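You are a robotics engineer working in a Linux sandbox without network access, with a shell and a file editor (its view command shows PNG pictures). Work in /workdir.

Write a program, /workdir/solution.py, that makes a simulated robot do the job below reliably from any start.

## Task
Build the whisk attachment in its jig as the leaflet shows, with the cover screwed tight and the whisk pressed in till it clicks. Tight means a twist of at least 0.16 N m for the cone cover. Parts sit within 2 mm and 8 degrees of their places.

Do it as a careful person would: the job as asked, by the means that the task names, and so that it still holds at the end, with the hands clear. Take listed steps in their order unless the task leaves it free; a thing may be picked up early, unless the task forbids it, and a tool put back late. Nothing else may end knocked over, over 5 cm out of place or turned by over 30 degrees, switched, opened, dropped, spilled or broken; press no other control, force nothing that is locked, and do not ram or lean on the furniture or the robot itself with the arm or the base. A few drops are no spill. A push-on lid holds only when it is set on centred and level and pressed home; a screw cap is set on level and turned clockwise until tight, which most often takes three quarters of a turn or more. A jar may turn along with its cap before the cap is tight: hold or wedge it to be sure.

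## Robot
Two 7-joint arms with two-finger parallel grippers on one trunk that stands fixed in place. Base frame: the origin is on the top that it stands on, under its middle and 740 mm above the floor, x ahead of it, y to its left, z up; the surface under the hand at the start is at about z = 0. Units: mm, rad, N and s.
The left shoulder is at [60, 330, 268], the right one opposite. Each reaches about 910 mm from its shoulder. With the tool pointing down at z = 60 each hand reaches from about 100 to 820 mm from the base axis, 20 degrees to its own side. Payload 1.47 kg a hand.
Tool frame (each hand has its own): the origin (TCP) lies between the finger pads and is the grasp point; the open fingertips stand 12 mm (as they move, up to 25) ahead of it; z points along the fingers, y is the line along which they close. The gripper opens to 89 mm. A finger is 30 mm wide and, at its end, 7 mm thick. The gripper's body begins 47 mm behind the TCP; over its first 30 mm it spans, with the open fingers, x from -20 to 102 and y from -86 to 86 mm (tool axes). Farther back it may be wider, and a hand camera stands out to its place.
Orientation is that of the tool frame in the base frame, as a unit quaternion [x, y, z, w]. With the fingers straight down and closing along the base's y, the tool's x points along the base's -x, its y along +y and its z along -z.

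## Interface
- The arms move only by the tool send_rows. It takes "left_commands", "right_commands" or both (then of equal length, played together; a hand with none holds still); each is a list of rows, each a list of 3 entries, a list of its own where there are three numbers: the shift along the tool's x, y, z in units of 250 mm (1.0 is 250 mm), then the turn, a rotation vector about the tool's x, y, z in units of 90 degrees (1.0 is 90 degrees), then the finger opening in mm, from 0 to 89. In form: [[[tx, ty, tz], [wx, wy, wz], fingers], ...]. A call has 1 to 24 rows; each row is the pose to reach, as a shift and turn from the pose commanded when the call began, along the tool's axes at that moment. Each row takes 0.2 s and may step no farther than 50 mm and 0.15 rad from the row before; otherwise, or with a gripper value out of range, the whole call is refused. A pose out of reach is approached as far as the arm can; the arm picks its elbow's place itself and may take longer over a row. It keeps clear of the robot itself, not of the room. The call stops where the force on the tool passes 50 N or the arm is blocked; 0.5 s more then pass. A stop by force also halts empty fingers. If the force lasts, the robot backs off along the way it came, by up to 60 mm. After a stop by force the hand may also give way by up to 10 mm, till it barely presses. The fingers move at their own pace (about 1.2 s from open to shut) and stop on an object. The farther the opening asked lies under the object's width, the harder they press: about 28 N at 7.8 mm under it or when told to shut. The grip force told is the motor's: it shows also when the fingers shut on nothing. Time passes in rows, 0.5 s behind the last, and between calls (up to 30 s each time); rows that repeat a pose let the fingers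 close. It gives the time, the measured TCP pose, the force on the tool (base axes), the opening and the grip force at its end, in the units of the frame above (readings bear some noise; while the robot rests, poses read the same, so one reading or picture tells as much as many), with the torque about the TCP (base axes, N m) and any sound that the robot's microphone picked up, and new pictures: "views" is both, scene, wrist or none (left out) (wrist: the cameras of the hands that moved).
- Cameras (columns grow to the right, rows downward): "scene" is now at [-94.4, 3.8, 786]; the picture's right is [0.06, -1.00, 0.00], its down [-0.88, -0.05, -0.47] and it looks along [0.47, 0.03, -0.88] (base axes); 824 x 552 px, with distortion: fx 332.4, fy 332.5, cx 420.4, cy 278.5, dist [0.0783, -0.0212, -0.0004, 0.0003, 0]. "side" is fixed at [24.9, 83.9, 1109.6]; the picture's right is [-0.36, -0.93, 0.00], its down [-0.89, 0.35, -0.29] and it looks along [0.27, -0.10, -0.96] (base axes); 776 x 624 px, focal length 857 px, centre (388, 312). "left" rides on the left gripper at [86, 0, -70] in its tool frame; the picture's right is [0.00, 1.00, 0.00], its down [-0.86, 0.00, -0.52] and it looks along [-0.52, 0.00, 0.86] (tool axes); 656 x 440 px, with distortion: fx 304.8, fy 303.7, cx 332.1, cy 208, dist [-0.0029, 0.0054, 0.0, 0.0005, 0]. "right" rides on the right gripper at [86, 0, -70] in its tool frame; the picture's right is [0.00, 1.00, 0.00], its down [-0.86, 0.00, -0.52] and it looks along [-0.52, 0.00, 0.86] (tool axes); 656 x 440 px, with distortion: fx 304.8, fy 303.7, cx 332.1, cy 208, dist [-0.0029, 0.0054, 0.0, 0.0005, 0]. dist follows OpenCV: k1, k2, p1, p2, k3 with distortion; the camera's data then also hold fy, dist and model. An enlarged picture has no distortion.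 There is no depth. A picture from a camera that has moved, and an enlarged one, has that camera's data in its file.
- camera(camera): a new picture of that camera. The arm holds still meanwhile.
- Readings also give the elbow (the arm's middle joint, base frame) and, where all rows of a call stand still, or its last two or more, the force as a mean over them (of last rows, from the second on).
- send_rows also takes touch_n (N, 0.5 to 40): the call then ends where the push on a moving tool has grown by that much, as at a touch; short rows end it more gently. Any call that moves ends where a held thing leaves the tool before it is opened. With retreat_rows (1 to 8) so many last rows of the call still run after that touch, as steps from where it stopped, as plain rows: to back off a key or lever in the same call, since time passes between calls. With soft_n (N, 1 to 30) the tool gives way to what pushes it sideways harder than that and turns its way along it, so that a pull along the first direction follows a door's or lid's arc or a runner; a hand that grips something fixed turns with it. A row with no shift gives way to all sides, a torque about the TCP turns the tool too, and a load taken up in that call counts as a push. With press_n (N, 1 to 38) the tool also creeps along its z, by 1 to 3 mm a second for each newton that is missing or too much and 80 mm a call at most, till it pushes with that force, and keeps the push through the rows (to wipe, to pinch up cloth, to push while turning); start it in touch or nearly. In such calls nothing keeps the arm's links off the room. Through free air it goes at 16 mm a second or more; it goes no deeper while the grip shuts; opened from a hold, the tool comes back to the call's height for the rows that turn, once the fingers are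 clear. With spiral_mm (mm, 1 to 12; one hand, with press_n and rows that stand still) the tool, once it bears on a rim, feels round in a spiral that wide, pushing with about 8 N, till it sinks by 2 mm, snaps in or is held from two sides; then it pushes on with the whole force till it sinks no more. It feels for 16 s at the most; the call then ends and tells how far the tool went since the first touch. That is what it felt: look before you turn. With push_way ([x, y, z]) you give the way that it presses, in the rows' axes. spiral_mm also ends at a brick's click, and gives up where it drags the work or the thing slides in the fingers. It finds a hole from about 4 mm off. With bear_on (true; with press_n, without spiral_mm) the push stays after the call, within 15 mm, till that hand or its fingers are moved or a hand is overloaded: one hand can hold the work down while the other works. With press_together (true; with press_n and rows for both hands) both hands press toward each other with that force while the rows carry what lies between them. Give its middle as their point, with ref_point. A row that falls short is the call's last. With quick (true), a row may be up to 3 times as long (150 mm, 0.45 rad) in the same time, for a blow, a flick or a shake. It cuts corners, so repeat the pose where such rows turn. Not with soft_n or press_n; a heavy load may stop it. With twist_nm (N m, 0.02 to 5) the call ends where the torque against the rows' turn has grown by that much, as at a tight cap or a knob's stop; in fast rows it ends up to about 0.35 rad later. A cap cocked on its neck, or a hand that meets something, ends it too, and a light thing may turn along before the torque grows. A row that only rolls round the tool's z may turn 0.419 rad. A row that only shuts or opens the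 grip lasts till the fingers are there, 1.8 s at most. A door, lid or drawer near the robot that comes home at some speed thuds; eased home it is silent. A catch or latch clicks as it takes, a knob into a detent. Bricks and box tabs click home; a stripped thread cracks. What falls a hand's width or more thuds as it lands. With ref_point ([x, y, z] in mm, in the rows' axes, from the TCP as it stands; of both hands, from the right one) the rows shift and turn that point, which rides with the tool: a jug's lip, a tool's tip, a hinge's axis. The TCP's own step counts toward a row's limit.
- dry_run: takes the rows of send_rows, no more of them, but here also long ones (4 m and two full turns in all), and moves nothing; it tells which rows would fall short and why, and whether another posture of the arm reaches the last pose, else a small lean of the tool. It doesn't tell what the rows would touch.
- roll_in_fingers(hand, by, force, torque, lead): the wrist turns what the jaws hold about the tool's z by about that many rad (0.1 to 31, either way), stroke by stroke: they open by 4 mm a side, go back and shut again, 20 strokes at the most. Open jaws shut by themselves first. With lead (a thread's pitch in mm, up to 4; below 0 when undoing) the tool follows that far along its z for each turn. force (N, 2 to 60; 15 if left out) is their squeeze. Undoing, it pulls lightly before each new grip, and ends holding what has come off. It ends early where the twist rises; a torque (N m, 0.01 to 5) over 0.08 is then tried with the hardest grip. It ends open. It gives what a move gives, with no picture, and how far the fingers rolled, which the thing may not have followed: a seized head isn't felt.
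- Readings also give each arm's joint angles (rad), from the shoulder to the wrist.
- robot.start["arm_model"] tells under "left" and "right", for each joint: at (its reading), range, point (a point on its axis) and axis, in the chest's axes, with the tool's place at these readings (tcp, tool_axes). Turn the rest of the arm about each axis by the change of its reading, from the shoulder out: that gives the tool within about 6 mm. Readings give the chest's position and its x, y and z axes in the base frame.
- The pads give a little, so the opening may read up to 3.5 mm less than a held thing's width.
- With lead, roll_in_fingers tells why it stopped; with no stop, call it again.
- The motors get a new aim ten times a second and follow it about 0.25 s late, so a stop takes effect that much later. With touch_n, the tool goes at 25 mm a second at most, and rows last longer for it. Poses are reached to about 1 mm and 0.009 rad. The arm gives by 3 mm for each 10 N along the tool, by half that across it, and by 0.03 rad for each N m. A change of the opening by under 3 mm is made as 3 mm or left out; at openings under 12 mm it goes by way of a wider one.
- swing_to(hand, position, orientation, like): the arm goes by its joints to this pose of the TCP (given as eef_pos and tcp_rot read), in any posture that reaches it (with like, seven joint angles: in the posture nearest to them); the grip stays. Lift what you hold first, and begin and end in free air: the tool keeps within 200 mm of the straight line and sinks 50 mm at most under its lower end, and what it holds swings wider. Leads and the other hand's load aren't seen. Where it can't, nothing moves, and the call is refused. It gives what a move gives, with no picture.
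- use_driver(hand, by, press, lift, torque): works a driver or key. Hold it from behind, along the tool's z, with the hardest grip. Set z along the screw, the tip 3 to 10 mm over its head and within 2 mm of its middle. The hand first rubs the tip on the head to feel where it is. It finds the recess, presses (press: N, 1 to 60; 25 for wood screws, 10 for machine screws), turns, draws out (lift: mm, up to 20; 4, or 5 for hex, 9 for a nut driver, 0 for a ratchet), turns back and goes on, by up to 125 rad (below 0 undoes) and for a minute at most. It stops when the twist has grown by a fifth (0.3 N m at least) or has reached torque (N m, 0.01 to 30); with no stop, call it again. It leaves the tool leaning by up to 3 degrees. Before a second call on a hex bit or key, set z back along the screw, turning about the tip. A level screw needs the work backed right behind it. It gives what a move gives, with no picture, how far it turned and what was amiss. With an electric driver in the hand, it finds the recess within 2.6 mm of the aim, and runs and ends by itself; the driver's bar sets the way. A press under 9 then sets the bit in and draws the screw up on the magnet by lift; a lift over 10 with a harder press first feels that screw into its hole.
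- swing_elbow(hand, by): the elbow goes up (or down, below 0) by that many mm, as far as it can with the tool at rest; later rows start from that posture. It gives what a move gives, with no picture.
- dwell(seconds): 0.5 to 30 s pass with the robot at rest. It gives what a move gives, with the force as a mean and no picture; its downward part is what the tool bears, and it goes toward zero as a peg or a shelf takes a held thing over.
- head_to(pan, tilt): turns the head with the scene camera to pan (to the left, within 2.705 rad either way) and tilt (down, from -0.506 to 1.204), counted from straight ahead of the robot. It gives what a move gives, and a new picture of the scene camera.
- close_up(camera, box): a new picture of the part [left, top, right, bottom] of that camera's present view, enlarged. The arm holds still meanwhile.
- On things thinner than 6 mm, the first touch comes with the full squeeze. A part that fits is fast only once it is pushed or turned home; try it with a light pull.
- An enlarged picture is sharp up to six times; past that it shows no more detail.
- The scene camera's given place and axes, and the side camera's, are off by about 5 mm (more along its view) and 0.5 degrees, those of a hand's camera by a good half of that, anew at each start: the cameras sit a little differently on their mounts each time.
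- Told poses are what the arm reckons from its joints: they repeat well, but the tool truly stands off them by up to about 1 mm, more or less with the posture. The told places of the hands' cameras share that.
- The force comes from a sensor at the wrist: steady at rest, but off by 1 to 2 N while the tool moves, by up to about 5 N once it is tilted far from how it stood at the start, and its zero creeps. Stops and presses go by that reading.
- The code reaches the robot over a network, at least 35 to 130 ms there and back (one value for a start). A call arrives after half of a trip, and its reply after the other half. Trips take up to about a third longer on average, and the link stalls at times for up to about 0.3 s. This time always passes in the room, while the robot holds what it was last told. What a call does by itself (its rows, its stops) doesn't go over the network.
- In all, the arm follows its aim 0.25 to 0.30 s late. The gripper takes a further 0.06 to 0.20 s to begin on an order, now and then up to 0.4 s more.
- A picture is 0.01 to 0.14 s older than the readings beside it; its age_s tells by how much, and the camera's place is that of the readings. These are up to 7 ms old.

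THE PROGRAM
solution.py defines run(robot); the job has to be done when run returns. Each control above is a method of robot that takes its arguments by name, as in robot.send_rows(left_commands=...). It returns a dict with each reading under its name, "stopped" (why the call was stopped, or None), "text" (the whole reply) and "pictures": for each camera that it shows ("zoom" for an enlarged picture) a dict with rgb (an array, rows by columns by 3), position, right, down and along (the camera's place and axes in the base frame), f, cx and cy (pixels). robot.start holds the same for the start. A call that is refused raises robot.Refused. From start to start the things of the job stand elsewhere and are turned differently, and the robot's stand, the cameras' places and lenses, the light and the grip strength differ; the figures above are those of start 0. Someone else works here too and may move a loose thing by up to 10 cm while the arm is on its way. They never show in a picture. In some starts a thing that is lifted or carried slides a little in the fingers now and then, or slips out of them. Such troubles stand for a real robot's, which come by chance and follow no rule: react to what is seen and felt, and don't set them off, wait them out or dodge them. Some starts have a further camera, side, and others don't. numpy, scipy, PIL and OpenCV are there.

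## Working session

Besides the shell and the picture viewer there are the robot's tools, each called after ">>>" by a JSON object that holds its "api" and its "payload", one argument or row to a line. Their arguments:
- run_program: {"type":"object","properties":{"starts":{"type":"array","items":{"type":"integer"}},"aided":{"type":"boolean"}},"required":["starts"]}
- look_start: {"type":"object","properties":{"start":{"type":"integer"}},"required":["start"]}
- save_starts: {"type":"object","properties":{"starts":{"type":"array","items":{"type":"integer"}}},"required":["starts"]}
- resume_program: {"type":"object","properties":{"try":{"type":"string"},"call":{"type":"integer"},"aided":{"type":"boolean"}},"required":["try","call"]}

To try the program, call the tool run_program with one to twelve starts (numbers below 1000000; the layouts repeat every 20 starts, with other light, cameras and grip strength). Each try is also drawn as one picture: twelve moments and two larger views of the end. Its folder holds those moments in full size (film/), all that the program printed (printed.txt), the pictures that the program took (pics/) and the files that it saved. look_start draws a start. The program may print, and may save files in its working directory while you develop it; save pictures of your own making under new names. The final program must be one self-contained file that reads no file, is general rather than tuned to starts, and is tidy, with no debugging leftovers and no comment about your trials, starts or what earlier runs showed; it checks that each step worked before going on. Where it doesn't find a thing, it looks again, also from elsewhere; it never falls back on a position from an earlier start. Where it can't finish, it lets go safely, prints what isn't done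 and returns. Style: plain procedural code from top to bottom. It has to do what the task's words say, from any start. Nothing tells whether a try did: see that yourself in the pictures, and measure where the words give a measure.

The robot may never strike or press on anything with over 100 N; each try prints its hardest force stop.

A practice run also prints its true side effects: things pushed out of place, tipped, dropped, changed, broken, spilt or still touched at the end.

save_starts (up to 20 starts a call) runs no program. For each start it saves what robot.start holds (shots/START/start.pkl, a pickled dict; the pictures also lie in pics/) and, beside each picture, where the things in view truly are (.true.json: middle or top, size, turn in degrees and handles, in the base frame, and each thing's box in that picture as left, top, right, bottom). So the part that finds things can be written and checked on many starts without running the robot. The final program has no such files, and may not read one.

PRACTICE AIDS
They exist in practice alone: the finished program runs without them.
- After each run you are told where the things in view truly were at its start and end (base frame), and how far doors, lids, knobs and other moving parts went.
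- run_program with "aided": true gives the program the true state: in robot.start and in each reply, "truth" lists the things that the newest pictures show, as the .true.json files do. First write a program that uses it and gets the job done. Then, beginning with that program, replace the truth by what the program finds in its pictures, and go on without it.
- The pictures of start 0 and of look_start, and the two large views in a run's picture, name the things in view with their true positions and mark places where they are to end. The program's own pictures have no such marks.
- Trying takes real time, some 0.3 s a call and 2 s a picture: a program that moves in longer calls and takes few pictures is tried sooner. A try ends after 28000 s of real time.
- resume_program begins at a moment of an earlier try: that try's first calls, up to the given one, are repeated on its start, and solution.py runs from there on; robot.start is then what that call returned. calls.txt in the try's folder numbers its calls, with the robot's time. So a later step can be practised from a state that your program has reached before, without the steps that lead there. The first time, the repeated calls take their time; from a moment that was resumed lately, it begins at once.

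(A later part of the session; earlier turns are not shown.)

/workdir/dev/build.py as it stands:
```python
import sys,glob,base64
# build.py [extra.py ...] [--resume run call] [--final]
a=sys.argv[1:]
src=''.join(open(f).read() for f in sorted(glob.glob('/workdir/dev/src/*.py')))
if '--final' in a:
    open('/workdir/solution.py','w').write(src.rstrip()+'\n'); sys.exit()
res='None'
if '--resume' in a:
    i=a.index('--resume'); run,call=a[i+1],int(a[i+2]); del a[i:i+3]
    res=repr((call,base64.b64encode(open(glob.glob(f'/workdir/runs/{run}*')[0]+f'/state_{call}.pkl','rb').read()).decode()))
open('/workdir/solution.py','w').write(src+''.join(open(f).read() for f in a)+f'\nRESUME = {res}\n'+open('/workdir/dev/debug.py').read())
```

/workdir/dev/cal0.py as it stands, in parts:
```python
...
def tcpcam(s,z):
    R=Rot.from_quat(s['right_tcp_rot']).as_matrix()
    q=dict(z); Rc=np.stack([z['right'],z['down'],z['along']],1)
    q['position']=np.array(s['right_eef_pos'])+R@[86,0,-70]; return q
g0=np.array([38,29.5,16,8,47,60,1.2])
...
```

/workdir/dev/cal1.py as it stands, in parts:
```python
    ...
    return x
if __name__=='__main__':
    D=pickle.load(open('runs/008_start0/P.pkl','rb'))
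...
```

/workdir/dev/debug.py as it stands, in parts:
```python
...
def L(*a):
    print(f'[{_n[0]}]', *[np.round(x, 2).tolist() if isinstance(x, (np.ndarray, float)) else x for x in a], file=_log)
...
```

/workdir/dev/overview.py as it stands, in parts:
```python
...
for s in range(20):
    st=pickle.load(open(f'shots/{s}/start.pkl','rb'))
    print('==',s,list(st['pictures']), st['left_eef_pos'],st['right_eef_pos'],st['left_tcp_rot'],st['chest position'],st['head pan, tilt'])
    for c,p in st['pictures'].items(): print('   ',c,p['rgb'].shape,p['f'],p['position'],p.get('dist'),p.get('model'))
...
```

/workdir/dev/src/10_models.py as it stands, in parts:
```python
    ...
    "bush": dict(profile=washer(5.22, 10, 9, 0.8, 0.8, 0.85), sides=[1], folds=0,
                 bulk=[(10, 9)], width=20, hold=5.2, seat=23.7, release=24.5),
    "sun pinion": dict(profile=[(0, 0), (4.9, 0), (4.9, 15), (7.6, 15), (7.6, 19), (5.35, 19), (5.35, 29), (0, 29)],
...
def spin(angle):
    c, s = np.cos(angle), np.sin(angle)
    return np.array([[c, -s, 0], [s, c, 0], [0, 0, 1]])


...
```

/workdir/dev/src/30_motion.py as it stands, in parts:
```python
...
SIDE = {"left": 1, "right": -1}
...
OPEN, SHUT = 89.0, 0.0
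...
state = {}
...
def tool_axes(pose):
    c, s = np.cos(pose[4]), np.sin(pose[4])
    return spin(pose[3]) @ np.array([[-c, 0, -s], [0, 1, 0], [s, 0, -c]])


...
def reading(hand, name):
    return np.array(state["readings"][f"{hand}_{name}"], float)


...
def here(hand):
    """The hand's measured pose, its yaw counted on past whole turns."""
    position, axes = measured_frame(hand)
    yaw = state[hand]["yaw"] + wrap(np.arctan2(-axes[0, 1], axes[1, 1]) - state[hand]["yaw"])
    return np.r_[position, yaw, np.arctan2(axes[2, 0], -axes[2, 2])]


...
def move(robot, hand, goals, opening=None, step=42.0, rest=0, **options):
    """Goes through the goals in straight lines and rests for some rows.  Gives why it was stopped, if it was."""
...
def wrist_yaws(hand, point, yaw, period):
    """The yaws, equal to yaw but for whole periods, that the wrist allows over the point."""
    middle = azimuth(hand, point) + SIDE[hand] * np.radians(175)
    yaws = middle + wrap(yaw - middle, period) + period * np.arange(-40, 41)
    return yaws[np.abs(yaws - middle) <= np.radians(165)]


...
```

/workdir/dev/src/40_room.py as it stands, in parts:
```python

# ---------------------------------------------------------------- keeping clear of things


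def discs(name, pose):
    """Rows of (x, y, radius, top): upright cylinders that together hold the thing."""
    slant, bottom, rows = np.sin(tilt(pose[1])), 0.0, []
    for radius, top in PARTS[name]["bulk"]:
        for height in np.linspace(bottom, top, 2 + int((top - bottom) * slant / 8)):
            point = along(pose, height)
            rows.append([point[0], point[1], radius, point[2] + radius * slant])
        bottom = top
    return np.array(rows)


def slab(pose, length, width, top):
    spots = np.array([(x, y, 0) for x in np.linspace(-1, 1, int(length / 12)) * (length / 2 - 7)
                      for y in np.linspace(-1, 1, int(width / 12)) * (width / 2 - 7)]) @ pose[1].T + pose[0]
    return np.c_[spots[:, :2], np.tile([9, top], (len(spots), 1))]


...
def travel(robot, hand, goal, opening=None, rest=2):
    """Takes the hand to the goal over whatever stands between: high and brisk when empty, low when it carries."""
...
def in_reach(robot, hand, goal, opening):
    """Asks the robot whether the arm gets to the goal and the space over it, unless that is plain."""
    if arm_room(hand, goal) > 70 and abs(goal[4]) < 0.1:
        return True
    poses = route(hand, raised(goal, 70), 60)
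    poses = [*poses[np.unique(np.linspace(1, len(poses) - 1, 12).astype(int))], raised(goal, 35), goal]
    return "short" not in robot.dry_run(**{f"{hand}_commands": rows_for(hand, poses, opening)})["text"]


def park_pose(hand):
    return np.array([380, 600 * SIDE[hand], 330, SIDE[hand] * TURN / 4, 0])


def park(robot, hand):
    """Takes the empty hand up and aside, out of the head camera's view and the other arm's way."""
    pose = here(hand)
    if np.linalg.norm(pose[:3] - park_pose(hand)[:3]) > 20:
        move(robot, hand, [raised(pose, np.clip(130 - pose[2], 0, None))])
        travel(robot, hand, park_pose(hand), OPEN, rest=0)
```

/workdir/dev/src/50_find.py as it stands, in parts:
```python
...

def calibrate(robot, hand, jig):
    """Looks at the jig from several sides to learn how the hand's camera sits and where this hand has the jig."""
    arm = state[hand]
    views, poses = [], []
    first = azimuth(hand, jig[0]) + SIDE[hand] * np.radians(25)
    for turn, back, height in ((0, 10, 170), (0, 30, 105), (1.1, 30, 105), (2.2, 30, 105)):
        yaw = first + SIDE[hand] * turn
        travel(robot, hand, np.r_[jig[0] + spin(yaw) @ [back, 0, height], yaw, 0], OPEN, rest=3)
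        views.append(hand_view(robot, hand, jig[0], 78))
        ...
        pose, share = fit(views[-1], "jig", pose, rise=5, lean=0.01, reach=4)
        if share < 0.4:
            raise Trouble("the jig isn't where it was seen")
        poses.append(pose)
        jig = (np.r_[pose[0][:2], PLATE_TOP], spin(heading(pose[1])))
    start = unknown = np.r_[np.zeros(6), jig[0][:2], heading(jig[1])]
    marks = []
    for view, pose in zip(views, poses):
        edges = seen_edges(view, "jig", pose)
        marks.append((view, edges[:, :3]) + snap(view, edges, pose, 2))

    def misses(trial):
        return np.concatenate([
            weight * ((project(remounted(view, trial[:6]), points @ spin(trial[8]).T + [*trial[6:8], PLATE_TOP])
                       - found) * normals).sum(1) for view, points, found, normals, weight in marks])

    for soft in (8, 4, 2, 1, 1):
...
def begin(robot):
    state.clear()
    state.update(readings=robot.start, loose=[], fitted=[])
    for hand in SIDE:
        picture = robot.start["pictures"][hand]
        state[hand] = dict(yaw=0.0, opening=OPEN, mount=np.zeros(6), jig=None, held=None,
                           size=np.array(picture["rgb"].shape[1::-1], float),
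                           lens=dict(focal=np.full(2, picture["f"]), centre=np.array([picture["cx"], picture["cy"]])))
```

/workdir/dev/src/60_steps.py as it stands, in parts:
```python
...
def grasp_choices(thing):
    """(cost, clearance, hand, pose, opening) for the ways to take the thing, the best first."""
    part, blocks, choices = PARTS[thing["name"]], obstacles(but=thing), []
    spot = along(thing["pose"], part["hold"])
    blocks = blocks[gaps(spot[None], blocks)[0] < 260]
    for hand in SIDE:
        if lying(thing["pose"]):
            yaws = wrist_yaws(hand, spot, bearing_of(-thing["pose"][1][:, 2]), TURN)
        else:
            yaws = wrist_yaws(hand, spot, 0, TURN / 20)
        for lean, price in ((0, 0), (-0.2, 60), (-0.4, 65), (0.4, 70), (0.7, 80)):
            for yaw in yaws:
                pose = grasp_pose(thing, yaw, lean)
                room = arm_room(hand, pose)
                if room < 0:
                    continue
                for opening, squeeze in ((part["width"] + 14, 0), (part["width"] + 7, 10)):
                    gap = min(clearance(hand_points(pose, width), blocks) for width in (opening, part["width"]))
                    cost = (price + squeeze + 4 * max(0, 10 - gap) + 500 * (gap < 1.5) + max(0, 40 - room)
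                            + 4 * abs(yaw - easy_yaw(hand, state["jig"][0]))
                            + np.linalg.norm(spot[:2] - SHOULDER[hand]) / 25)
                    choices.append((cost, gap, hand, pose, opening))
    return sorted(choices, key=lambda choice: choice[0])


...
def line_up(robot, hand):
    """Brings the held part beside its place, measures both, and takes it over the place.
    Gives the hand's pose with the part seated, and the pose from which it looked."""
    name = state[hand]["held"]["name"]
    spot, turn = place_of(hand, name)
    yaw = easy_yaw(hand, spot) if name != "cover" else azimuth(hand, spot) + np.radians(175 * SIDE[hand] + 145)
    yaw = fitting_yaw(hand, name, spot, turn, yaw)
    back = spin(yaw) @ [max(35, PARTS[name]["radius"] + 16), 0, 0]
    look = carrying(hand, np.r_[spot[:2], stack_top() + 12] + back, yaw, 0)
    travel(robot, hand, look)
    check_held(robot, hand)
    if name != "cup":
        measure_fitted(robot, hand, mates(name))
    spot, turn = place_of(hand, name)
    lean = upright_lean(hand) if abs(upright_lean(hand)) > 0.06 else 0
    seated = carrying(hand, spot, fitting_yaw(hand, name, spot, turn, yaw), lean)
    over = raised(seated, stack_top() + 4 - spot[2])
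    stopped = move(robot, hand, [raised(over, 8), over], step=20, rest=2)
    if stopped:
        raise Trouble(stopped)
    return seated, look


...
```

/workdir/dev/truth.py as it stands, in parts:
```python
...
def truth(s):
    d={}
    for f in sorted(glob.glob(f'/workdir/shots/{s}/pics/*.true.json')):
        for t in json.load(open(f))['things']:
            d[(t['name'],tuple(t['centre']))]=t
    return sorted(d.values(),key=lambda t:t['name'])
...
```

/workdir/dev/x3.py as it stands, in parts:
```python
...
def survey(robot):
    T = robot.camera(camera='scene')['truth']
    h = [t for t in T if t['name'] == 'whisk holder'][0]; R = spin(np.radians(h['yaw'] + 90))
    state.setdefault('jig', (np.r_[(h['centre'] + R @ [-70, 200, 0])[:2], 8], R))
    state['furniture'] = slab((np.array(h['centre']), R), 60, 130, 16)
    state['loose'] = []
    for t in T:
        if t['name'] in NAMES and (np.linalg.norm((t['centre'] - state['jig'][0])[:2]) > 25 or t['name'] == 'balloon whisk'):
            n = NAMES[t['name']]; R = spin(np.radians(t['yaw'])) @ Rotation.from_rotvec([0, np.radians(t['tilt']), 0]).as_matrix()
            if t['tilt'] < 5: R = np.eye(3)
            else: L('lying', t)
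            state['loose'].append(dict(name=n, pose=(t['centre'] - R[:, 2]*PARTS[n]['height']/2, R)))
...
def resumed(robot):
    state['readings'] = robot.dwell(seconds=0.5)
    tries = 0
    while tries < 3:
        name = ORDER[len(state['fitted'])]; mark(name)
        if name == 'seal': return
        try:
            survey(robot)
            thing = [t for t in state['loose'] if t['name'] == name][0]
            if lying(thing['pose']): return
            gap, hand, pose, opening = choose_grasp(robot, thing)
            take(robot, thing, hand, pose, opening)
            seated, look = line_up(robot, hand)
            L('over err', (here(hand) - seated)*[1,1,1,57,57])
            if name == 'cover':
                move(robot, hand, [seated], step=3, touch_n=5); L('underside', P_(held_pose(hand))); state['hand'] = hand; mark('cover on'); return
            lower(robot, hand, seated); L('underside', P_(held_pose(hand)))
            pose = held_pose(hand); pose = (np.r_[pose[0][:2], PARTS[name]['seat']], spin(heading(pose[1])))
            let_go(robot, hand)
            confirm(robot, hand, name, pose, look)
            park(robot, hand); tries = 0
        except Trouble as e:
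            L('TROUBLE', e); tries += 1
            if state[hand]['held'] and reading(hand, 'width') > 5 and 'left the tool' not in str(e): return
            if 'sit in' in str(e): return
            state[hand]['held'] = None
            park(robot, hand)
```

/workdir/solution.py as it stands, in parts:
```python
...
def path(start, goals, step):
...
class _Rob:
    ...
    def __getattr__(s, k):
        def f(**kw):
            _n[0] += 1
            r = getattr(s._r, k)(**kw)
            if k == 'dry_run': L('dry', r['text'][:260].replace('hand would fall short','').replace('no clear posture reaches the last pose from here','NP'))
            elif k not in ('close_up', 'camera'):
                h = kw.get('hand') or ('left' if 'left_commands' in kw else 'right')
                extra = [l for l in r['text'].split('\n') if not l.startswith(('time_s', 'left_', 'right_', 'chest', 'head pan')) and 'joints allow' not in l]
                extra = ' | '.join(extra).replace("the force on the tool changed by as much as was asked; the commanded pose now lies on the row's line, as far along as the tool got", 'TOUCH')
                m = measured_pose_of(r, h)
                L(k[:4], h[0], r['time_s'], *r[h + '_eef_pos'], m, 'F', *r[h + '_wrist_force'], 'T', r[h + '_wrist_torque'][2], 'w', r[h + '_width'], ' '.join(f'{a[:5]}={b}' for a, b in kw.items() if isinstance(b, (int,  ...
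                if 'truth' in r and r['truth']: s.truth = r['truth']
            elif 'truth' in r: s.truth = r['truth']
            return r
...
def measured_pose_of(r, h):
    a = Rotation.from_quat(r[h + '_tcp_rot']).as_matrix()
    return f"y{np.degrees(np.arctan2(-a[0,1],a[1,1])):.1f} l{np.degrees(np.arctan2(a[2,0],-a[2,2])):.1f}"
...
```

>>> {"api": "run_program", "payload": {
  "starts": [18],
  "aided": true
}}

```text
start 18: the program crashed; ended at 10 s after 5 calls; force stops 0; side effects: none; picture: runs/012_start18/film.png
truly, at the start (base frame, mm): gearbox cup middle [436.0, 118.0, 12.0], turned -160.0 degrees; wide bush middle [340.0, -185.0, 4.0], turned 43.0 degrees; sun pinion middle [456.0, -92.0, 15.0], turned -46.0 degrees; planet carrier middle [346.0, 117.0, 11.0], turned 64.0 degrees; planet gear middle [201.0, 77.0, 5.0], turned -55.0 degrees; planet gear middle [265.0, 22.0, 5.0], turned 112.0 degrees; planet gear middle [376.0, -123.0, 5.0], turned 91.0 degrees; ring gear middle [320.0, 397.0, 9.0], turned 143.0 degrees; output spindle middle [276.0, -100.0, 20.0], turned 86.0 degrees; spacer middle [230.0, -47.0, 4.0], turned -106.0 degrees; spindle bearing middle [490.0, -10.0, 4.0], turned -85.0 degrees; cone cover middle [298.0, 235.0, 26.0], turned -150.0 degrees; splash seal middle [282.0, 61.0, 4.0], turned 25.0 degrees; balloon whisk middle [265.0, -365.0, 15.0], turned -106.0 degrees; whisk holder middle [450.0, -200.0, 8.0], turned -90.0 degrees; leaflet middle [628.0, 17.0, 133.0], turned -89.0 degrees
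truly, at the end (base frame, mm): gearbox cup middle [436.0, 118.0, 12.0], turned -160.0 degrees; wide bush middle [340.0, -185.0, 4.0], turned 43.0 degrees; sun pinion middle [456.0, -92.0, 15.0], turned -46.0 degrees; planet carrier middle [346.0, 117.0, 11.0], turned 64.0 degrees; planet gear middle [201.0, 77.0, 5.0], turned -55.0 degrees; planet gear middle [265.0, 22.0, 5.0], turned 112.0 degrees; planet gear middle [376.0, -123.0, 5.0], turned 91.0 degrees; ring gear middle [320.0, 397.0, 9.0], turned 143.0 degrees; output spindle middle [276.0, -100.0, 20.0], turned 86.0 degrees; spacer middle [230.0, -47.0, 4.0], turned -106.0 degrees; spindle bearing middle [490.0, -10.0, 4.0], turned -85.0 degrees; cone cover middle [298.0, 235.0, 26.0], turned -150.0 degrees; splash seal middle [282.0, 61.0, 4.0], turned 25.0 degrees; balloon whisk middle [265.0, -365.0, 15.0], turned -106.0 degrees
Traceback (most recent call last):
  File "solution.py", line 1023, in run
    _run(r)
    ~~~~^^^
  File "solution.py", line 935, in run
    survey(robot)
    ~~~~~~^^^^^^^
  File "solution.py", line 917, in survey
    h = [t for t in T if t['name'] == 'whisk holder'][0]; R = spin(np.radians(h['yaw'] + 90))
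        ~~~~~~~~~~~~~~~~~~~~~~~~~~~~~~~~~~~~~~~~~~~~~^^^
IndexError: list index out of range
```

```bash
cd /workdir && cat > dev/lg.sh <<'E'
#!/bin/bash
# lg.sh RUN [from-call] [to-call] : compact log; ALL=1 shows plain moves too
f=$(ls -d /workdir/runs/$1*)/log.txt
awk -v a=${2:-0} -v b=${3:-9999} '{n=substr($1,2)+0; if(n>=a&&n<=b) print}' $f | if [ -n "$ALL" ]; then cat; else grep -v "fit .* jig" | grep -v -E "^\[[0-9]+\] send .* w [0-9.]+ *$" | grep -v -E "touch=4 *$"; fi | cut -c1-${W:-230}
E
chmod +x dev/lg.sh; dev/lg.sh 012
```

```text
[1] [0.64, -0.53, -1.05, 1.94, -0.46, 1.5, -1.87]
[2] swin l 5.3 380.1 599.9 329.5 y89.8 l-0.1 F 0.0 -0.3 -0.4 T 0.0 w 88.8  
[2] [-0.67, -0.21, -0.02, 1.97, -0.01, 1.38, -2.26]
[3] [0.53, -0.45, -1.0, 1.95, -0.38, 1.46, -1.94]
[4] swin r 10.4 380.4 -600.3 329.4 y-90.1 l-0.2 F 0.1 -0.6 -0.1 T 0.01 w 88.8  
[4] [-0.66, -0.21, -0.03, 1.97, -0.01, 1.38, -2.26]
```

```bash
cd /workdir && rm -f tmp/g.png; cp $(ls runs/012_start18/pics/*scene.png | tail -1) tmp/g.png
```

```text
(no output)
```

View /workdir/tmp/g.png

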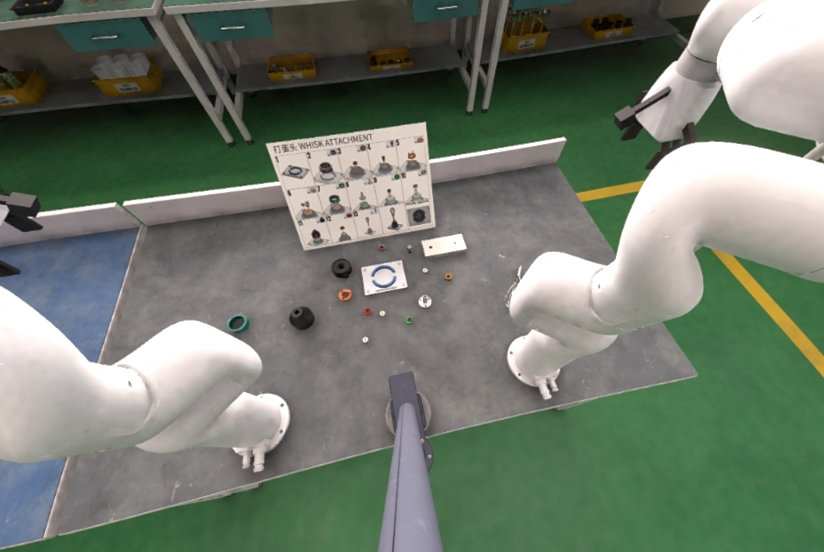

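```bash
cd /workdir && cat > dev/kin.py <<'E'
import pickle,numpy as np
from scipy.spatial.transform import Rotation as Ro
from scipy.optimize import least_squares
M=pickle.load(open('/workdir/shots/0/start.pkl','rb'))['arm_model']
def fk(q,h='right'):
    m=M[h]; R=np.eye(3); t=np.zeros(3); pts=[]
    for k in range(7):
        p=np.array(m['point'][k]); pts.append(R@p+t+[0,0,268])
        r=Ro.from_rotvec(np.array(m['axis'][k])*(q[k]-m['at'][k])).as_matrix()
        t=t+R@(p-r@p); R=R@r
    return R@m['tcp']+t+[0,0,268],R@np.array(m['tool_axes']).T,pts
def ik(pos,A,q1,q0,h='right'):
    def f(q):
        p,R,_=fk(np.r_[q1,q],h); return np.r_[p-pos,100*Ro.from_matrix(R@A.T).as_rotvec()]
    r=least_squares(f,q0[1:]); return np.r_[q1,r.x],r.cost
E
python3 - <<'E'
exec(open('/workdir/dev/kin.py').read()); exec(open('/workdir/dev/src/10_models.py').read()); exec(open('/workdir/dev/src/30_motion.py').read())
np.set_printoptions(precision=2,suppress=True)
for P in ([330,-520,330],[300,-580,330],[340,-480,330]):
  for q1 in (0.8,1.1,1.4):
    q,c=ik(np.array(P),tool_axes([0,0,0,-1.3,0]),q1,np.array([1,-.5,-1,2,-.4,1.4,-1.9])); print(P,q,round(c,2),fk(q)[2][3])
E
```

```text
[330, -520, 330] [ 0.8  -1.02 -0.82  2.16 -0.69  1.77 -1.71] 0.0 [ -73.41 -522.51  451.8 ]
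[330, -520, 330] [ 1.1  -1.3  -0.8   2.12 -0.87  2.02 -1.49] 0.0 [ -30.2  -589.79  382.07]
[330, -520, 330] [ 1.4  -1.56 -0.67  2.07 -1.01  2.32 -1.28] 0.0 [  42.35 -623.72  313.38]
[300, -580, 330] [ 0.8  -1.14 -0.86  2.09 -0.81  1.88 -1.8 ] 0.0 [ -87.37 -538.79  420.75]
[300, -580, 330] [ 1.1  -1.44 -0.76  2.05 -0.99  2.18 -1.59] 0.0 [ -37.19 -600.7   344.92]
[300, -580, 330] [ 1.4  -1.67 -0.58  2.01 -1.12  2.49 -1.4 ] 0.0 [  38.03 -626.49  283.99]
[340, -480, 330] [ 0.8  -0.97 -0.77  2.2  -0.62  1.71 -1.65] 0.0 [ -66.99 -513.34  465.24]
[340, -480, 330] [ 1.1  -1.22 -0.79  2.16 -0.8   1.94 -1.43] 0.0 [ -26.11 -581.21  402.62]
[340, -480, 330] [ 1.4  -1.48 -0.7   2.12 -0.94  2.22 -1.21] 0.0 [  44.34 -620.05  333.33]
```

```bash
cd /workdir && python3 - <<'E'
s=open('dev/src/40_room.py').read()
a=s.index("def park_pose(")
s=s[:a]+'''def park(robot, hand):
    """Takes the empty hand up and aside, with the shoulder turned back out of the head camera's view."""
    pose, goal = here(hand), np.array([330, 460 * SIDE[hand], 320, 1.3 * SIDE[hand], 0])
    if np.linalg.norm(pose[:3] - goal[:3]) > 20:
        if pose[2] > 280:
            move(robot, hand, [np.r_[pose[:2], 330, pose[3:]], goal])
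        else:
            travel(robot, hand, goal, OPEN, rest=0)
    if abs(reading(hand, "joint angles")[0] - PARKED[0]) > 0.25:
        turn = Rotation.from_matrix(tool_axes(goal)).as_quat().tolist()
        state["readings"] = robot.swing_to(hand=hand, position=goal[:3].tolist(), orientation=turn, like=PARKED)
'''
s=s.replace("def discs(","PARKED = [0.9, -1.0, -0.75, 2.2, -0.65, 1.75, -1.6]\n\n\ndef discs(").replace("clear of things\n\n\n","clear of things\n\n")
open('dev/src/40_room.py','w').write(s)
s=open('dev/src/30_motion.py').read()
s=s.replace("np.radians(175)","np.radians(168)").replace("np.radians(165)]","np.radians(158)]")
open('dev/src/30_motion.py','w').write(s)
s=open('dev/src/60_steps.py').read()
s=s.replace("175 * SIDE[hand] + 145","168 * SIDE[hand] + 145")
open('dev/src/60_steps.py','w').write(s)
s=open('dev/x3.py').read()
a=s.index("    for hand in SIDE:\n        move("); b=s.index("    survey(robot)\n    for hand")
s=s[:a]+"    for hand in SIDE: park(robot, hand); L(reading(hand, 'joint angles'))\n"+s[b:]
a=s.index("    h = [t for"); b=s.index("    state['loose'] = []")
s=s[:a]+'''    if 'jig' not in state:
        h = [t for t in robot.start['truth'] if t['name'] == 'whisk holder'][0]; R = spin(np.radians(h['yaw'] + 90))
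        state['jig'] = (np.r_[(h['centre'] + R @ [-70, 200, 0])[:2], 8], R)
        state['furniture'] = slab((np.array(h['centre']), R), 60, 130, 16)
'''+s[b:]
s=s.replace("park(robot, hand); tries = 0","park(robot, hand); tries = 0; L(reading(hand, 'joint angles'))")
open('dev/x3.py','w').write(s)
E
python3 dev/build.py dev/x3.py
```

```text
(no output)
```

>>> {"api": "run_program", "payload": {
  "starts": [18],
  "aided": true
}}

```text
start 18: the program crashed; ended at 4 s after 2 calls; force stops 0; side effects: none; picture: runs/013_start18/film.png
truly, at the start (base frame, mm): gearbox cup middle [436.0, 118.0, 12.0], turned -160.0 degrees; wide bush middle [340.0, -185.0, 4.0], turned 43.0 degrees; sun pinion middle [456.0, -92.0, 15.0], turned -46.0 degrees; planet carrier middle [346.0, 117.0, 11.0], turned 64.0 degrees; planet gear middle [201.0, 77.0, 5.0], turned -55.0 degrees; planet gear middle [265.0, 22.0, 5.0], turned 112.0 degrees; planet gear middle [376.0, -123.0, 5.0], turned 91.0 degrees; ring gear middle [320.0, 397.0, 9.0], turned 143.0 degrees; output spindle middle [276.0, -100.0, 20.0], turned 86.0 degrees; spacer middle [230.0, -47.0, 4.0], turned -106.0 degrees; spindle bearing middle [490.0, -10.0, 4.0], turned -85.0 degrees; cone cover middle [298.0, 235.0, 26.0], turned -150.0 degrees; splash seal middle [282.0, 61.0, 4.0], turned 25.0 degrees; balloon whisk middle [265.0, -365.0, 15.0], turned -106.0 degrees; whisk holder middle [450.0, -200.0, 8.0], turned -90.0 degrees; leaflet middle [628.0, 17.0, 133.0], turned -89.0 degrees
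truly, at the end (base frame, mm): gearbox cup middle [436.0, 118.0, 12.0], turned -160.0 degrees; wide bush middle [340.0, -185.0, 4.0], turned 43.0 degrees; sun pinion middle [456.0, -92.0, 15.0], turned -46.0 degrees; planet carrier middle [346.0, 117.0, 11.0], turned 64.0 degrees; planet gear middle [201.0, 77.0, 5.0], turned -55.0 degrees; planet gear middle [265.0, 22.0, 5.0], turned 112.0 degrees; planet gear middle [376.0, -123.0, 5.0], turned 91.0 degrees; ring gear middle [320.0, 397.0, 9.0], turned 143.0 degrees; output spindle middle [276.0, -100.0, 20.0], turned 86.0 degrees; spacer middle [230.0, -47.0, 4.0], turned -106.0 degrees; spindle bearing middle [490.0, -10.0, 4.0], turned -85.0 degrees; cone cover middle [298.0, 235.0, 26.0], turned -150.0 degrees; splash seal middle [282.0, 61.0, 4.0], turned 25.0 degrees; balloon whisk middle [265.0, -365.0, 15.0], turned -106.0 degrees; whisk holder middle [450.0, -200.0, 8.0], turned -90.0 degrees; leaflet middle [628.0, 17.0, 133.0], turned -89.0 degrees
Traceback (most recent call last):
  File "solution.py", line 1022, in run
    _run(r)
    ~~~~^^^
  File "solution.py", line 933, in run
    for hand in SIDE: park(robot, hand); L(reading(hand, 'joint angles'))
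                      ~~~~^^^^^^^^^^^^^
  File "solution.py", line 611, in park
    travel(robot, hand, goal, OPEN, rest=0)
    ~~~~~~^^^^^^^^^^^^^^^^^^^^^^^^^^^^^^^^^
  File "solution.py", line 578, in travel
    held, start, blocks = state[hand]["held"], here(hand), obstacles()
                                                           ~~~~~~~~~^^
  File "solution.py", line 503, in obstacles
    jig = state["jig"]
          ~~~~~^^^^^^^
KeyError: 'jig'
```

```bash
cd /workdir && dev/lg.sh 013
```

```text
[2] swin l 4.0 330.4 460.2 320.4 y74.6 l0.1 F 0.1 0.0 -0.1 T 0.0 w 88.8  
[2] [0.81, -1.03, -0.74, 2.27, -0.62, 1.72, -1.58]
```

```bash
cd /workdir && python3 - <<'E'
import pickle,numpy as np
for s in range(20):
    d=pickle.load(open(f'shots/{s}/start.pkl','rb')); print(s,d['left_eef_pos'],d['right_eef_pos'],d['left_tcp_rot'],d['right_tcp_rot'],d['head pan, tilt'],round(d['pictures']['scene']['f']),np.round(d['pictures']['scene']['position']))
s=open('dev/src/40_room.py').read()
s=s.replace("if pose[2] > 280:",'if state["jig"] is None:')
open('dev/src/40_room.py','w').write(s)
s=open('dev/src/50_find.py').read()
s=s.replace("readings=robot.start, loose","readings=robot.start, jig=None, loose")
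open('dev/src/50_find.py','w').write(s)
s=open('dev/x3.py').read()
s=s.replace("if 'jig' not in state:","if state['jig'] is None:")
open('dev/x3.py','w').write(s)
E
cat > dev/mock.py <<'E'
# kinematic mock: perfect moves, blank pictures, fits return their guess. usage: mock.py START
import sys,os,pickle,numpy as np,json
from scipy.spatial.transform import Rotation as Ro
sys.path.insert(0,'/workdir/dev'); from truth import truth
S=int(sys.argv[1]); os.makedirs('/workdir/tmp/mock',exist_ok=True); os.chdir('/workdir/tmp/mock')
g={'__name__':'sol'}; exec(compile(open('/workdir/solution.py').read(),'/workdir/solution.py','exec'),g)
class R:
    class Refused(Exception): pass
    def __init__(s):
        s.start=pickle.load(open(f'/workdir/shots/{S}/start.pkl','rb')); s.start['truth']=truth(S); s.r=dict(s.start); s.r['text']=''
    def rep(s,dt=0.1): s.r['time_s']=round(s.r['time_s']+dt,1); return dict(s.r)
    def send_rows(s,**k):
        h='left' if 'left_commands' in k else 'right'; rows=k[h+'_commands']; assert 1<=len(rows)<=24
        p,q=np.zeros(3),Ro.identity()
        for t,w,f in rows:
            t=np.array(t)*250; w=Ro.from_rotvec(np.array(w)*np.pi/2); d=(q.inv()*w).as_rotvec()
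            assert np.linalg.norm(t-p)<=50,('step',t-p); assert np.linalg.norm(d)<=0.15 or (np.linalg.norm(d[:2])<1e-6 and abs(d[2])<=.419),('turn',d); assert 0<=f<=89; p,q=t,w
        A=Ro.from_quat(s.r[h+'_tcp_rot']); s.r[h+'_eef_pos']=np.round(s.r[h+'_eef_pos']+A.apply(p),1).tolist(); s.r[h+'_tcp_rot']=(A*q).as_quat().tolist()
        if f>0: s.r[h+'_width']=round(f,1)
        elif g['state'][h]['opening']>0: s.r[h+'_width']=round(g['PARTS'][g['_last'][0]]['width'],1)
        return s.rep(len(rows)*.2+.5)
    def swing_to(s,hand,position,orientation,like): s.r[hand+'_joint angles']=like; s.r[hand+'_eef_pos']=position; s.r[hand+'_tcp_rot']=orientation; return s.rep(2)
    def dry_run(s,**k): return dict(text='ok')
    def close_up(s,camera,box): return dict(s.rep(),pictures=dict(zoom=dict(s.start['pictures'][camera],rgb=np.zeros((44,66,3),np.uint8))))
    def __getattr__(s,k): return lambda **kw: s.rep()
g['_last']=[None]
def same(view,name,pose,*a,**k):
    g['_last'][0]=name
    if name!='jig': g['seen_edges'](view,name,pose)
    return pose,1.0
g['locate']=g['fit']=same
def cal(robot,hand,jig): g['state'][hand]['jig']=jig
g['calibrate']=cal
if os.path.exists('/workdir/dev/mock_extra.py'): exec(open('/workdir/dev/mock_extra.py').read())
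g['run'](R())
E
python3 dev/build.py dev/x3.py; export OMP_NUM_THREADS=1; time python3 dev/mock.py 18; grep -c . tmp/mock/log.txt; grep -E "TROUBLE|dry" tmp/mock/log.txt | head; tail -3 tmp/mock/log.txt
```

```text
0 [359.4, 155.1, 321.5] [371.5, -123.4, 305.1] [0.0, 1.0, 0.0, 0.0] [0.0, 1.0, 0.0, 0.0] [0.058, 1.086] 332 [-94.   4. 786.]
1 [445.1, 406.3, 295.2] [462.0, 18.7, 301.2] [0.0, 1.0, 0.0, 0.0] [-0.001, 1.0, 0.0, 0.0] [0.161, 1.072] 397 [-94.  10. 787.]
2 [437.1, 468.3, 243.1] [570.6, -27.1, 238.6] [0.0, 1.0, 0.0, -0.001] [0.0, 1.0, 0.0, 0.0] [0.089, 1.096] 320 [-95.   6. 785.]
3 [416.3, 202.0, 245.5] [443.1, -133.7, 274.3] [-0.001, 1.0, 0.0, 0.0] [0.0, 1.0, 0.0, 0.0] [-0.15, 1.072] 317 [-94. -10. 787.]
4 [445.2, 295.7, 274.2] [429.8, -172.5, 284.8] [-0.001, 1.0, 0.0, 0.001] [-0.001, 1.0, 0.0, 0.0] [-0.031, 1.103] 313 [-96.  -2. 785.]
5 [388.6, -47.4, 288.3] [391.5, -507.5, 296.0] [0.0, 1.0, 0.0, 0.001] [0.0, 1.0, 0.0, 0.001] [-0.257, 1.056] 361 [-94. -17. 788.]
6 [456.2, 79.1, 240.8] [385.0, -258.1, 310.9] [0.0, 1.0, 0.001, 0.001] [0.001, 1.0, -0.001, 0.0] [-0.066, 1.091] 389 [-95.  -4. 786.]
7 [427.0, 179.0, 301.6] [427.9, -177.0, 301.0] [-0.001, 1.0, 0.0, 0.0] [0.0, 1.0, 0.0, 0.0] [-0.08, 1.138] 365 [-98.  -5. 783.]
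8 [441.5, 343.1, 251.7] [459.0, -59.7, 245.3] [0.0, 1.0, 0.0, 0.0] [0.0, 1.0, 0.0, 0.0] [0.016, 1.101] 314 [-95.   1. 785.]
9 [459.9, 50.7, 251.0] [463.2, -352.9, 278.7] [0.0, 1.0, 0.0, 0.0] [0.0, 1.0, 0.0, 0.0] [-0.337, 1.005] 375 [-93. -24. 791.]
10 [445.8, 459.4, 271.1] [389.6, -43.9, 338.4] [0.001, 1.0, 0.0, 0.0] [-0.001, 1.0, -0.001, 0.001] [0.04, 1.096] 420 [-95.   3. 785.]
11 [396.6, 239.6, 334.2] [448.9, -114.0, 272.2] [-0.001, 1.0, 0.001, 0.001] [0.001, 1.0, 0.0, 0.001] [0.232, 1.105] 319 [-97.  15. 785.]
12 [388.5, 50.1, 306.0] [396.4, -238.8, 308.2] [-0.001, 1.0, 0.0, 0.0] [0.0, 1.0, -0.001, 0.0] [-0.26, 1.105] 424 [-98. -17. 785.]
13 [425.1, 183.9, 250.4] [461.1, -225.1, 262.9] [-0.001, 1.0, 0.0, 0.0] [0.0, 1.0, 0.0, 0.0] [0.099, 1.127] 374 [-98.   6. 783.]
14 [427.2, 357.9, 295.7] [389.7, -40.5, 307.6] [0.0, 1.0, 0.0, 0.0] [-0.001, 1.0, -0.001, 0.0] [0.148, 1.147] 360 [-99.   9. 782.]
15 [472.9, 361.5, 262.2] [382.4, -85.3, 285.0] [0.0, 1.0, 0.0, 0.0] [0.001, 1.0, 0.001, 0.0] [-0.068, 1.075] 406 [-94.  -4. 787.]
16 [399.6, 233.5, 313.8] [367.6, -134.6, 316.9] [0.0, 1.0, 0.0, 0.0] [-0.001, 1.0, 0.0, 0.0] [0.042, 1.131] 310 [-98.   2. 783.]
17 [447.9, 314.9, 240.5] [387.4, -56.2, 326.7] [0.001, 1.0, 0.0, 0.0] [0.0, 1.0, 0.0, 0.0] [-0.077, 1.148] 305 [-99.  -5. 782.]
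18 [436.1, 227.6, 321.7] [430.6, -169.3, 252.9] [0.0, 1.0, 0.0, -0.001] [-0.001, 1.0, -0.001, 0.0] [-0.209, 1.04] 304 [-93. -14. 789.]
19 [397.1, 237.2, 330.0] [380.7, -93.5, 340.1] [0.001, 1.0, 0.001, -0.001] [0.0, 1.0, 0.0, 0.0] [-0.009, 1.093] 351 [-95.  -0. 786.]
212
[194] dry ok
[206] send l 265.1 380.0 0.0 54.6 y-92.9 l0.0 F 0.0 0.0 0.0 T 0.0 w 58.5 touch=5 
[206] underside 380.0 0.0 22.2 y-128.9 t0.0
[206] MARK cover on
real	0m3.865s
user	0m3.791s
sys	0m0.056s
```

>>> {"api": "run_program", "payload": {
  "starts": [18],
  "aided": true
}}

```text
start 18: the program ran to its end; ended at 99 s after 60 calls; force stops 0; side effects: wg cup is still touched; picture: runs/014_start18/film.png
truly, at the start (base frame, mm): gearbox cup middle [436.0, 118.0, 12.0], turned -160.0 degrees; wide bush middle [340.0, -185.0, 4.0], turned 43.0 degrees; sun pinion middle [456.0, -92.0, 15.0], turned -46.0 degrees; planet carrier middle [346.0, 117.0, 11.0], turned 64.0 degrees; planet gear middle [201.0, 77.0, 5.0], turned -55.0 degrees; planet gear middle [265.0, 22.0, 5.0], turned 112.0 degrees; planet gear middle [376.0, -123.0, 5.0], turned 91.0 degrees; ring gear middle [320.0, 397.0, 9.0], turned 143.0 degrees; output spindle middle [276.0, -100.0, 20.0], turned 86.0 degrees; spacer middle [230.0, -47.0, 4.0], turned -106.0 degrees; spindle bearing middle [490.0, -10.0, 4.0], turned -85.0 degrees; cone cover middle [298.0, 235.0, 26.0], turned -150.0 degrees; splash seal middle [282.0, 61.0, 4.0], turned 25.0 degrees; balloon whisk middle [265.0, -365.0, 15.0], turned -106.0 degrees; whisk holder middle [450.0, -200.0, 8.0], turned -90.0 degrees; leaflet middle [628.0, 17.0, 133.0], turned -89.0 degrees
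truly, at the end (base frame, mm): gearbox cup middle [412.0, -18.0, 42.0], turned -89.0 degrees; wide bush middle [412.0, -18.0, 50.0], turned 48.0 degrees; sun pinion middle [456.0, -92.0, 15.0], turned -46.0 degrees; planet carrier middle [346.0, 117.0, 11.0], turned 64.0 degrees; planet gear middle [201.0, 77.0, 5.0], turned -55.0 degrees; planet gear middle [265.0, 22.0, 5.0], turned 112.0 degrees; planet gear middle [376.0, -123.0, 5.0], turned 91.0 degrees; ring gear middle [320.0, 397.0, 9.0], turned 143.0 degrees; output spindle middle [276.0, -100.0, 20.0], turned 86.0 degrees; spacer middle [230.0, -47.0, 4.0], turned -106.0 degrees; spindle bearing middle [490.0, -10.0, 4.0], turned -85.0 degrees; cone cover middle [298.0, 235.0, 26.0], turned -150.0 degrees; splash seal middle [282.0, 61.0, 4.0], turned 25.0 degrees; balloon whisk middle [265.0, -365.0, 15.0], turned -106.0 degrees; whisk holder middle [450.0, -200.0, 8.0], turned -90.0 degrees; leaflet middle [628.0, 17.0, 133.0], turned -89.0 degrees
```

```bash
cd /workdir && dev/lg.sh 014
```

```text
[2] swin l 3.9 330.6 460.4 319.9 y74.3 l0.1 F 0.1 0.0 -0.2 T 0.0 w 88.8  
[2] [0.81, -1.03, -0.74, 2.27, -0.62, 1.72, -1.58]
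[4] swin r 9.6 330.0 -460.3 319.7 y-74.4 l-0.2 F -0.2 0.1 0.3 T 0.0 w 88.8  
[4] [0.84, -1.04, -0.74, 2.27, -0.64, 1.74, -1.56]
[5] lying {'name': 'balloon whisk', 'centre': [265.0, -365.0, 15.0], 'size': [47.0, 47.0, 159.0], 'yaw': -106.0, 'tilt': 83, 'foot_top_z': [-25.0, 56.0]}
[14] mount [-0.31, -3.01, -2.01, -6.44, -1.66, -0.77] 379.9 -0.1 8.0 y0.1 t0.0
[17] swin l 33.5 330.1 460.0 320.4 y74.5 l0.3 F 0.2 -0.4 -0.3 T 0.01 w 88.8  
[25] mount [2.27, -3.17, -0.23, -5.42, 1.22, 0.27] 380.3 0.3 8.0 y0.1 t0.0
[27] dwel r 53.5 329.5 -460.9 319.6 y-74.8 l0.1 F -0.2 0.0 0.4 T 0.0 w 88.8 secon=0.5 
[27] MARK cup
[28] lying {'name': 'balloon whisk', 'centre': [265.0, -365.0, 15.0], 'size': [47.0, 47.0, 159.0], 'yaw': -106.0, 'tilt': 83, 'foot_top_z': [-25.0, 56.0]}
[30]   fit 17 cup 436.0 117.9 0.5 y19.7 t0.1 s 0.83
[35]   fit 18 cup 367.2 47.1 27.7 y90.1 t0.4 s 0.72
[36] over err [0.22, -0.34, 12.29, -0.15, -0.04]
[37] send l 69.3 379.7 -0.4 46.5 y106.5 l0.2 F 0.4 0.0 0.2 T 0.0 w 52.4 touch=7 stopped in row 5 (left hand): TOUCH
[37] underside 380.4 -0.5 8.6 y90.6 t0.3
[42]   fit 19 cup 379.9 -0.1 8.9 y91.3 t0.7 s 0.85
[44] [1.02, -1.19, -0.77, 2.25, -0.74, 1.87, -1.42]
[44] MARK bush
[45] lying {'name': 'balloon whisk', 'centre': [265.0, -365.0, 15.0], 'size': [47.0, 47.0, 159.0], 'yaw': -106.0, 'tilt': 83, 'foot_top_z': [-25.0, 56.0]}
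[47]   fit 20 bush 340.1 -185.5 -0.4 y-0.0 t0.1 s 0.92
[52]   fit 21 bush 409.4 -17.6 44.8 y7.2 t0.1 s 0.89
[53]   fit 22 cup 379.4 0.4 9.4 y140.6 t0.1 s 0.75
[54] over err [0.22, -0.22, 14.11, 0.19, 0.36]
[55] send r 93.9 379.9 -0.0 55.2 y-29.0 l-0.2 F 0.1 0.2 -0.2 T 0.0 w 19.6 touch=7 
[55] underside 379.3 0.5 24.4 y7.4 t0.4
[60]   fit 23 bush 377.1 -1.1 23.6 y7.4 t0.1 s 0.11
[60] TROUBLE the bush doesn't sit in its place
```

```bash
cd /workdir && sed -i 's/width=20, hold=5.2, seat=23.7, release=24.5/width=20, hold=5.5, seat=23.7, release=27.5/' dev/src/10_models.py && sed -i "s/            else: L('lying', t)/            elif n != 'whisk': L('lying', t)/; s/; L(reading(hand, 'joint angles'))//" dev/x3.py && python3 dev/build.py dev/x3.py --resume 014 44
```

```text
(no output)
```

>>> {"api": "resume_program", "payload": {
  "try": "014_start18",
  "call": 44,
  "aided": true
}}

```text
start 18: the program ran to its end; ended at 371 s after 202 calls; force stops 0; side effects: wg cover is still touched; picture: runs/015_start18/film.png
truly, at the start (base frame, mm): gearbox cup middle [436.0, 118.0, 12.0], turned -160.0 degrees; wide bush middle [340.0, -185.0, 4.0], turned 43.0 degrees; sun pinion middle [456.0, -92.0, 15.0], turned -46.0 degrees; planet carrier middle [346.0, 117.0, 11.0], turned 64.0 degrees; planet gear middle [201.0, 77.0, 5.0], turned -55.0 degrees; planet gear middle [265.0, 22.0, 5.0], turned 112.0 degrees; planet gear middle [376.0, -123.0, 5.0], turned 91.0 degrees; ring gear middle [320.0, 397.0, 9.0], turned 143.0 degrees; output spindle middle [276.0, -100.0, 20.0], turned 86.0 degrees; spacer middle [230.0, -47.0, 4.0], turned -106.0 degrees; spindle bearing middle [490.0, -10.0, 4.0], turned -85.0 degrees; cone cover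 middle [298.0, 235.0, 26.0], turned -150.0 degrees; splash seal middle [282.0, 61.0, 4.0], turned 25.0 degrees; balloon whisk middle [265.0, -365.0, 15.0], turned -106.0 degrees; whisk holder middle [450.0, -200.0, 8.0], turned -90.0 degrees; leaflet middle [628.0, 17.0, 133.0], turned -89.0 degrees
truly, at the end (base frame, mm): gearbox cup middle [380.0, 1.0, 20.0], turned -90.0 degrees; wide bush middle [381.0, 1.0, 28.0], turned 48.0 degrees; sun pinion middle [381.0, 1.0, 32.0], turned -38.0 degrees; planet carrier middle [381.0, 1.0, 40.0], turned 58.0 degrees; planet gear middle [392.0, 8.0, 42.0], turned -30.0 degrees; planet gear middle [369.0, 8.0, 42.0], turned 93.0 degrees; planet gear middle [380.0, -12.0, 42.0], turned 127.0 degrees; ring gear middle [380.0, 1.0, 38.0], turned 140.0 degrees; output spindle middle [381.0, 2.0, 67.0], turned 58.0 degrees; spacer middle [381.0, 2.0, 59.0], turned -100.0 degrees; spindle bearing middle [381.0, 2.0, 67.0], turned -76.0 degrees; cone cover middle [380.0, 1.0, 56.0], turned 81.0 degrees; splash seal middle [282.0, 61.0, 4.0], turned 25.0 degrees; balloon whisk middle [265.0, -365.0, 15.0], turned -106.0 degrees; whisk holder middle [450.0, -200.0, 8.0], turned -90.0 degrees; leaflet middle [628.0, 17.0, 133.0], turned -89.0 degrees
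```

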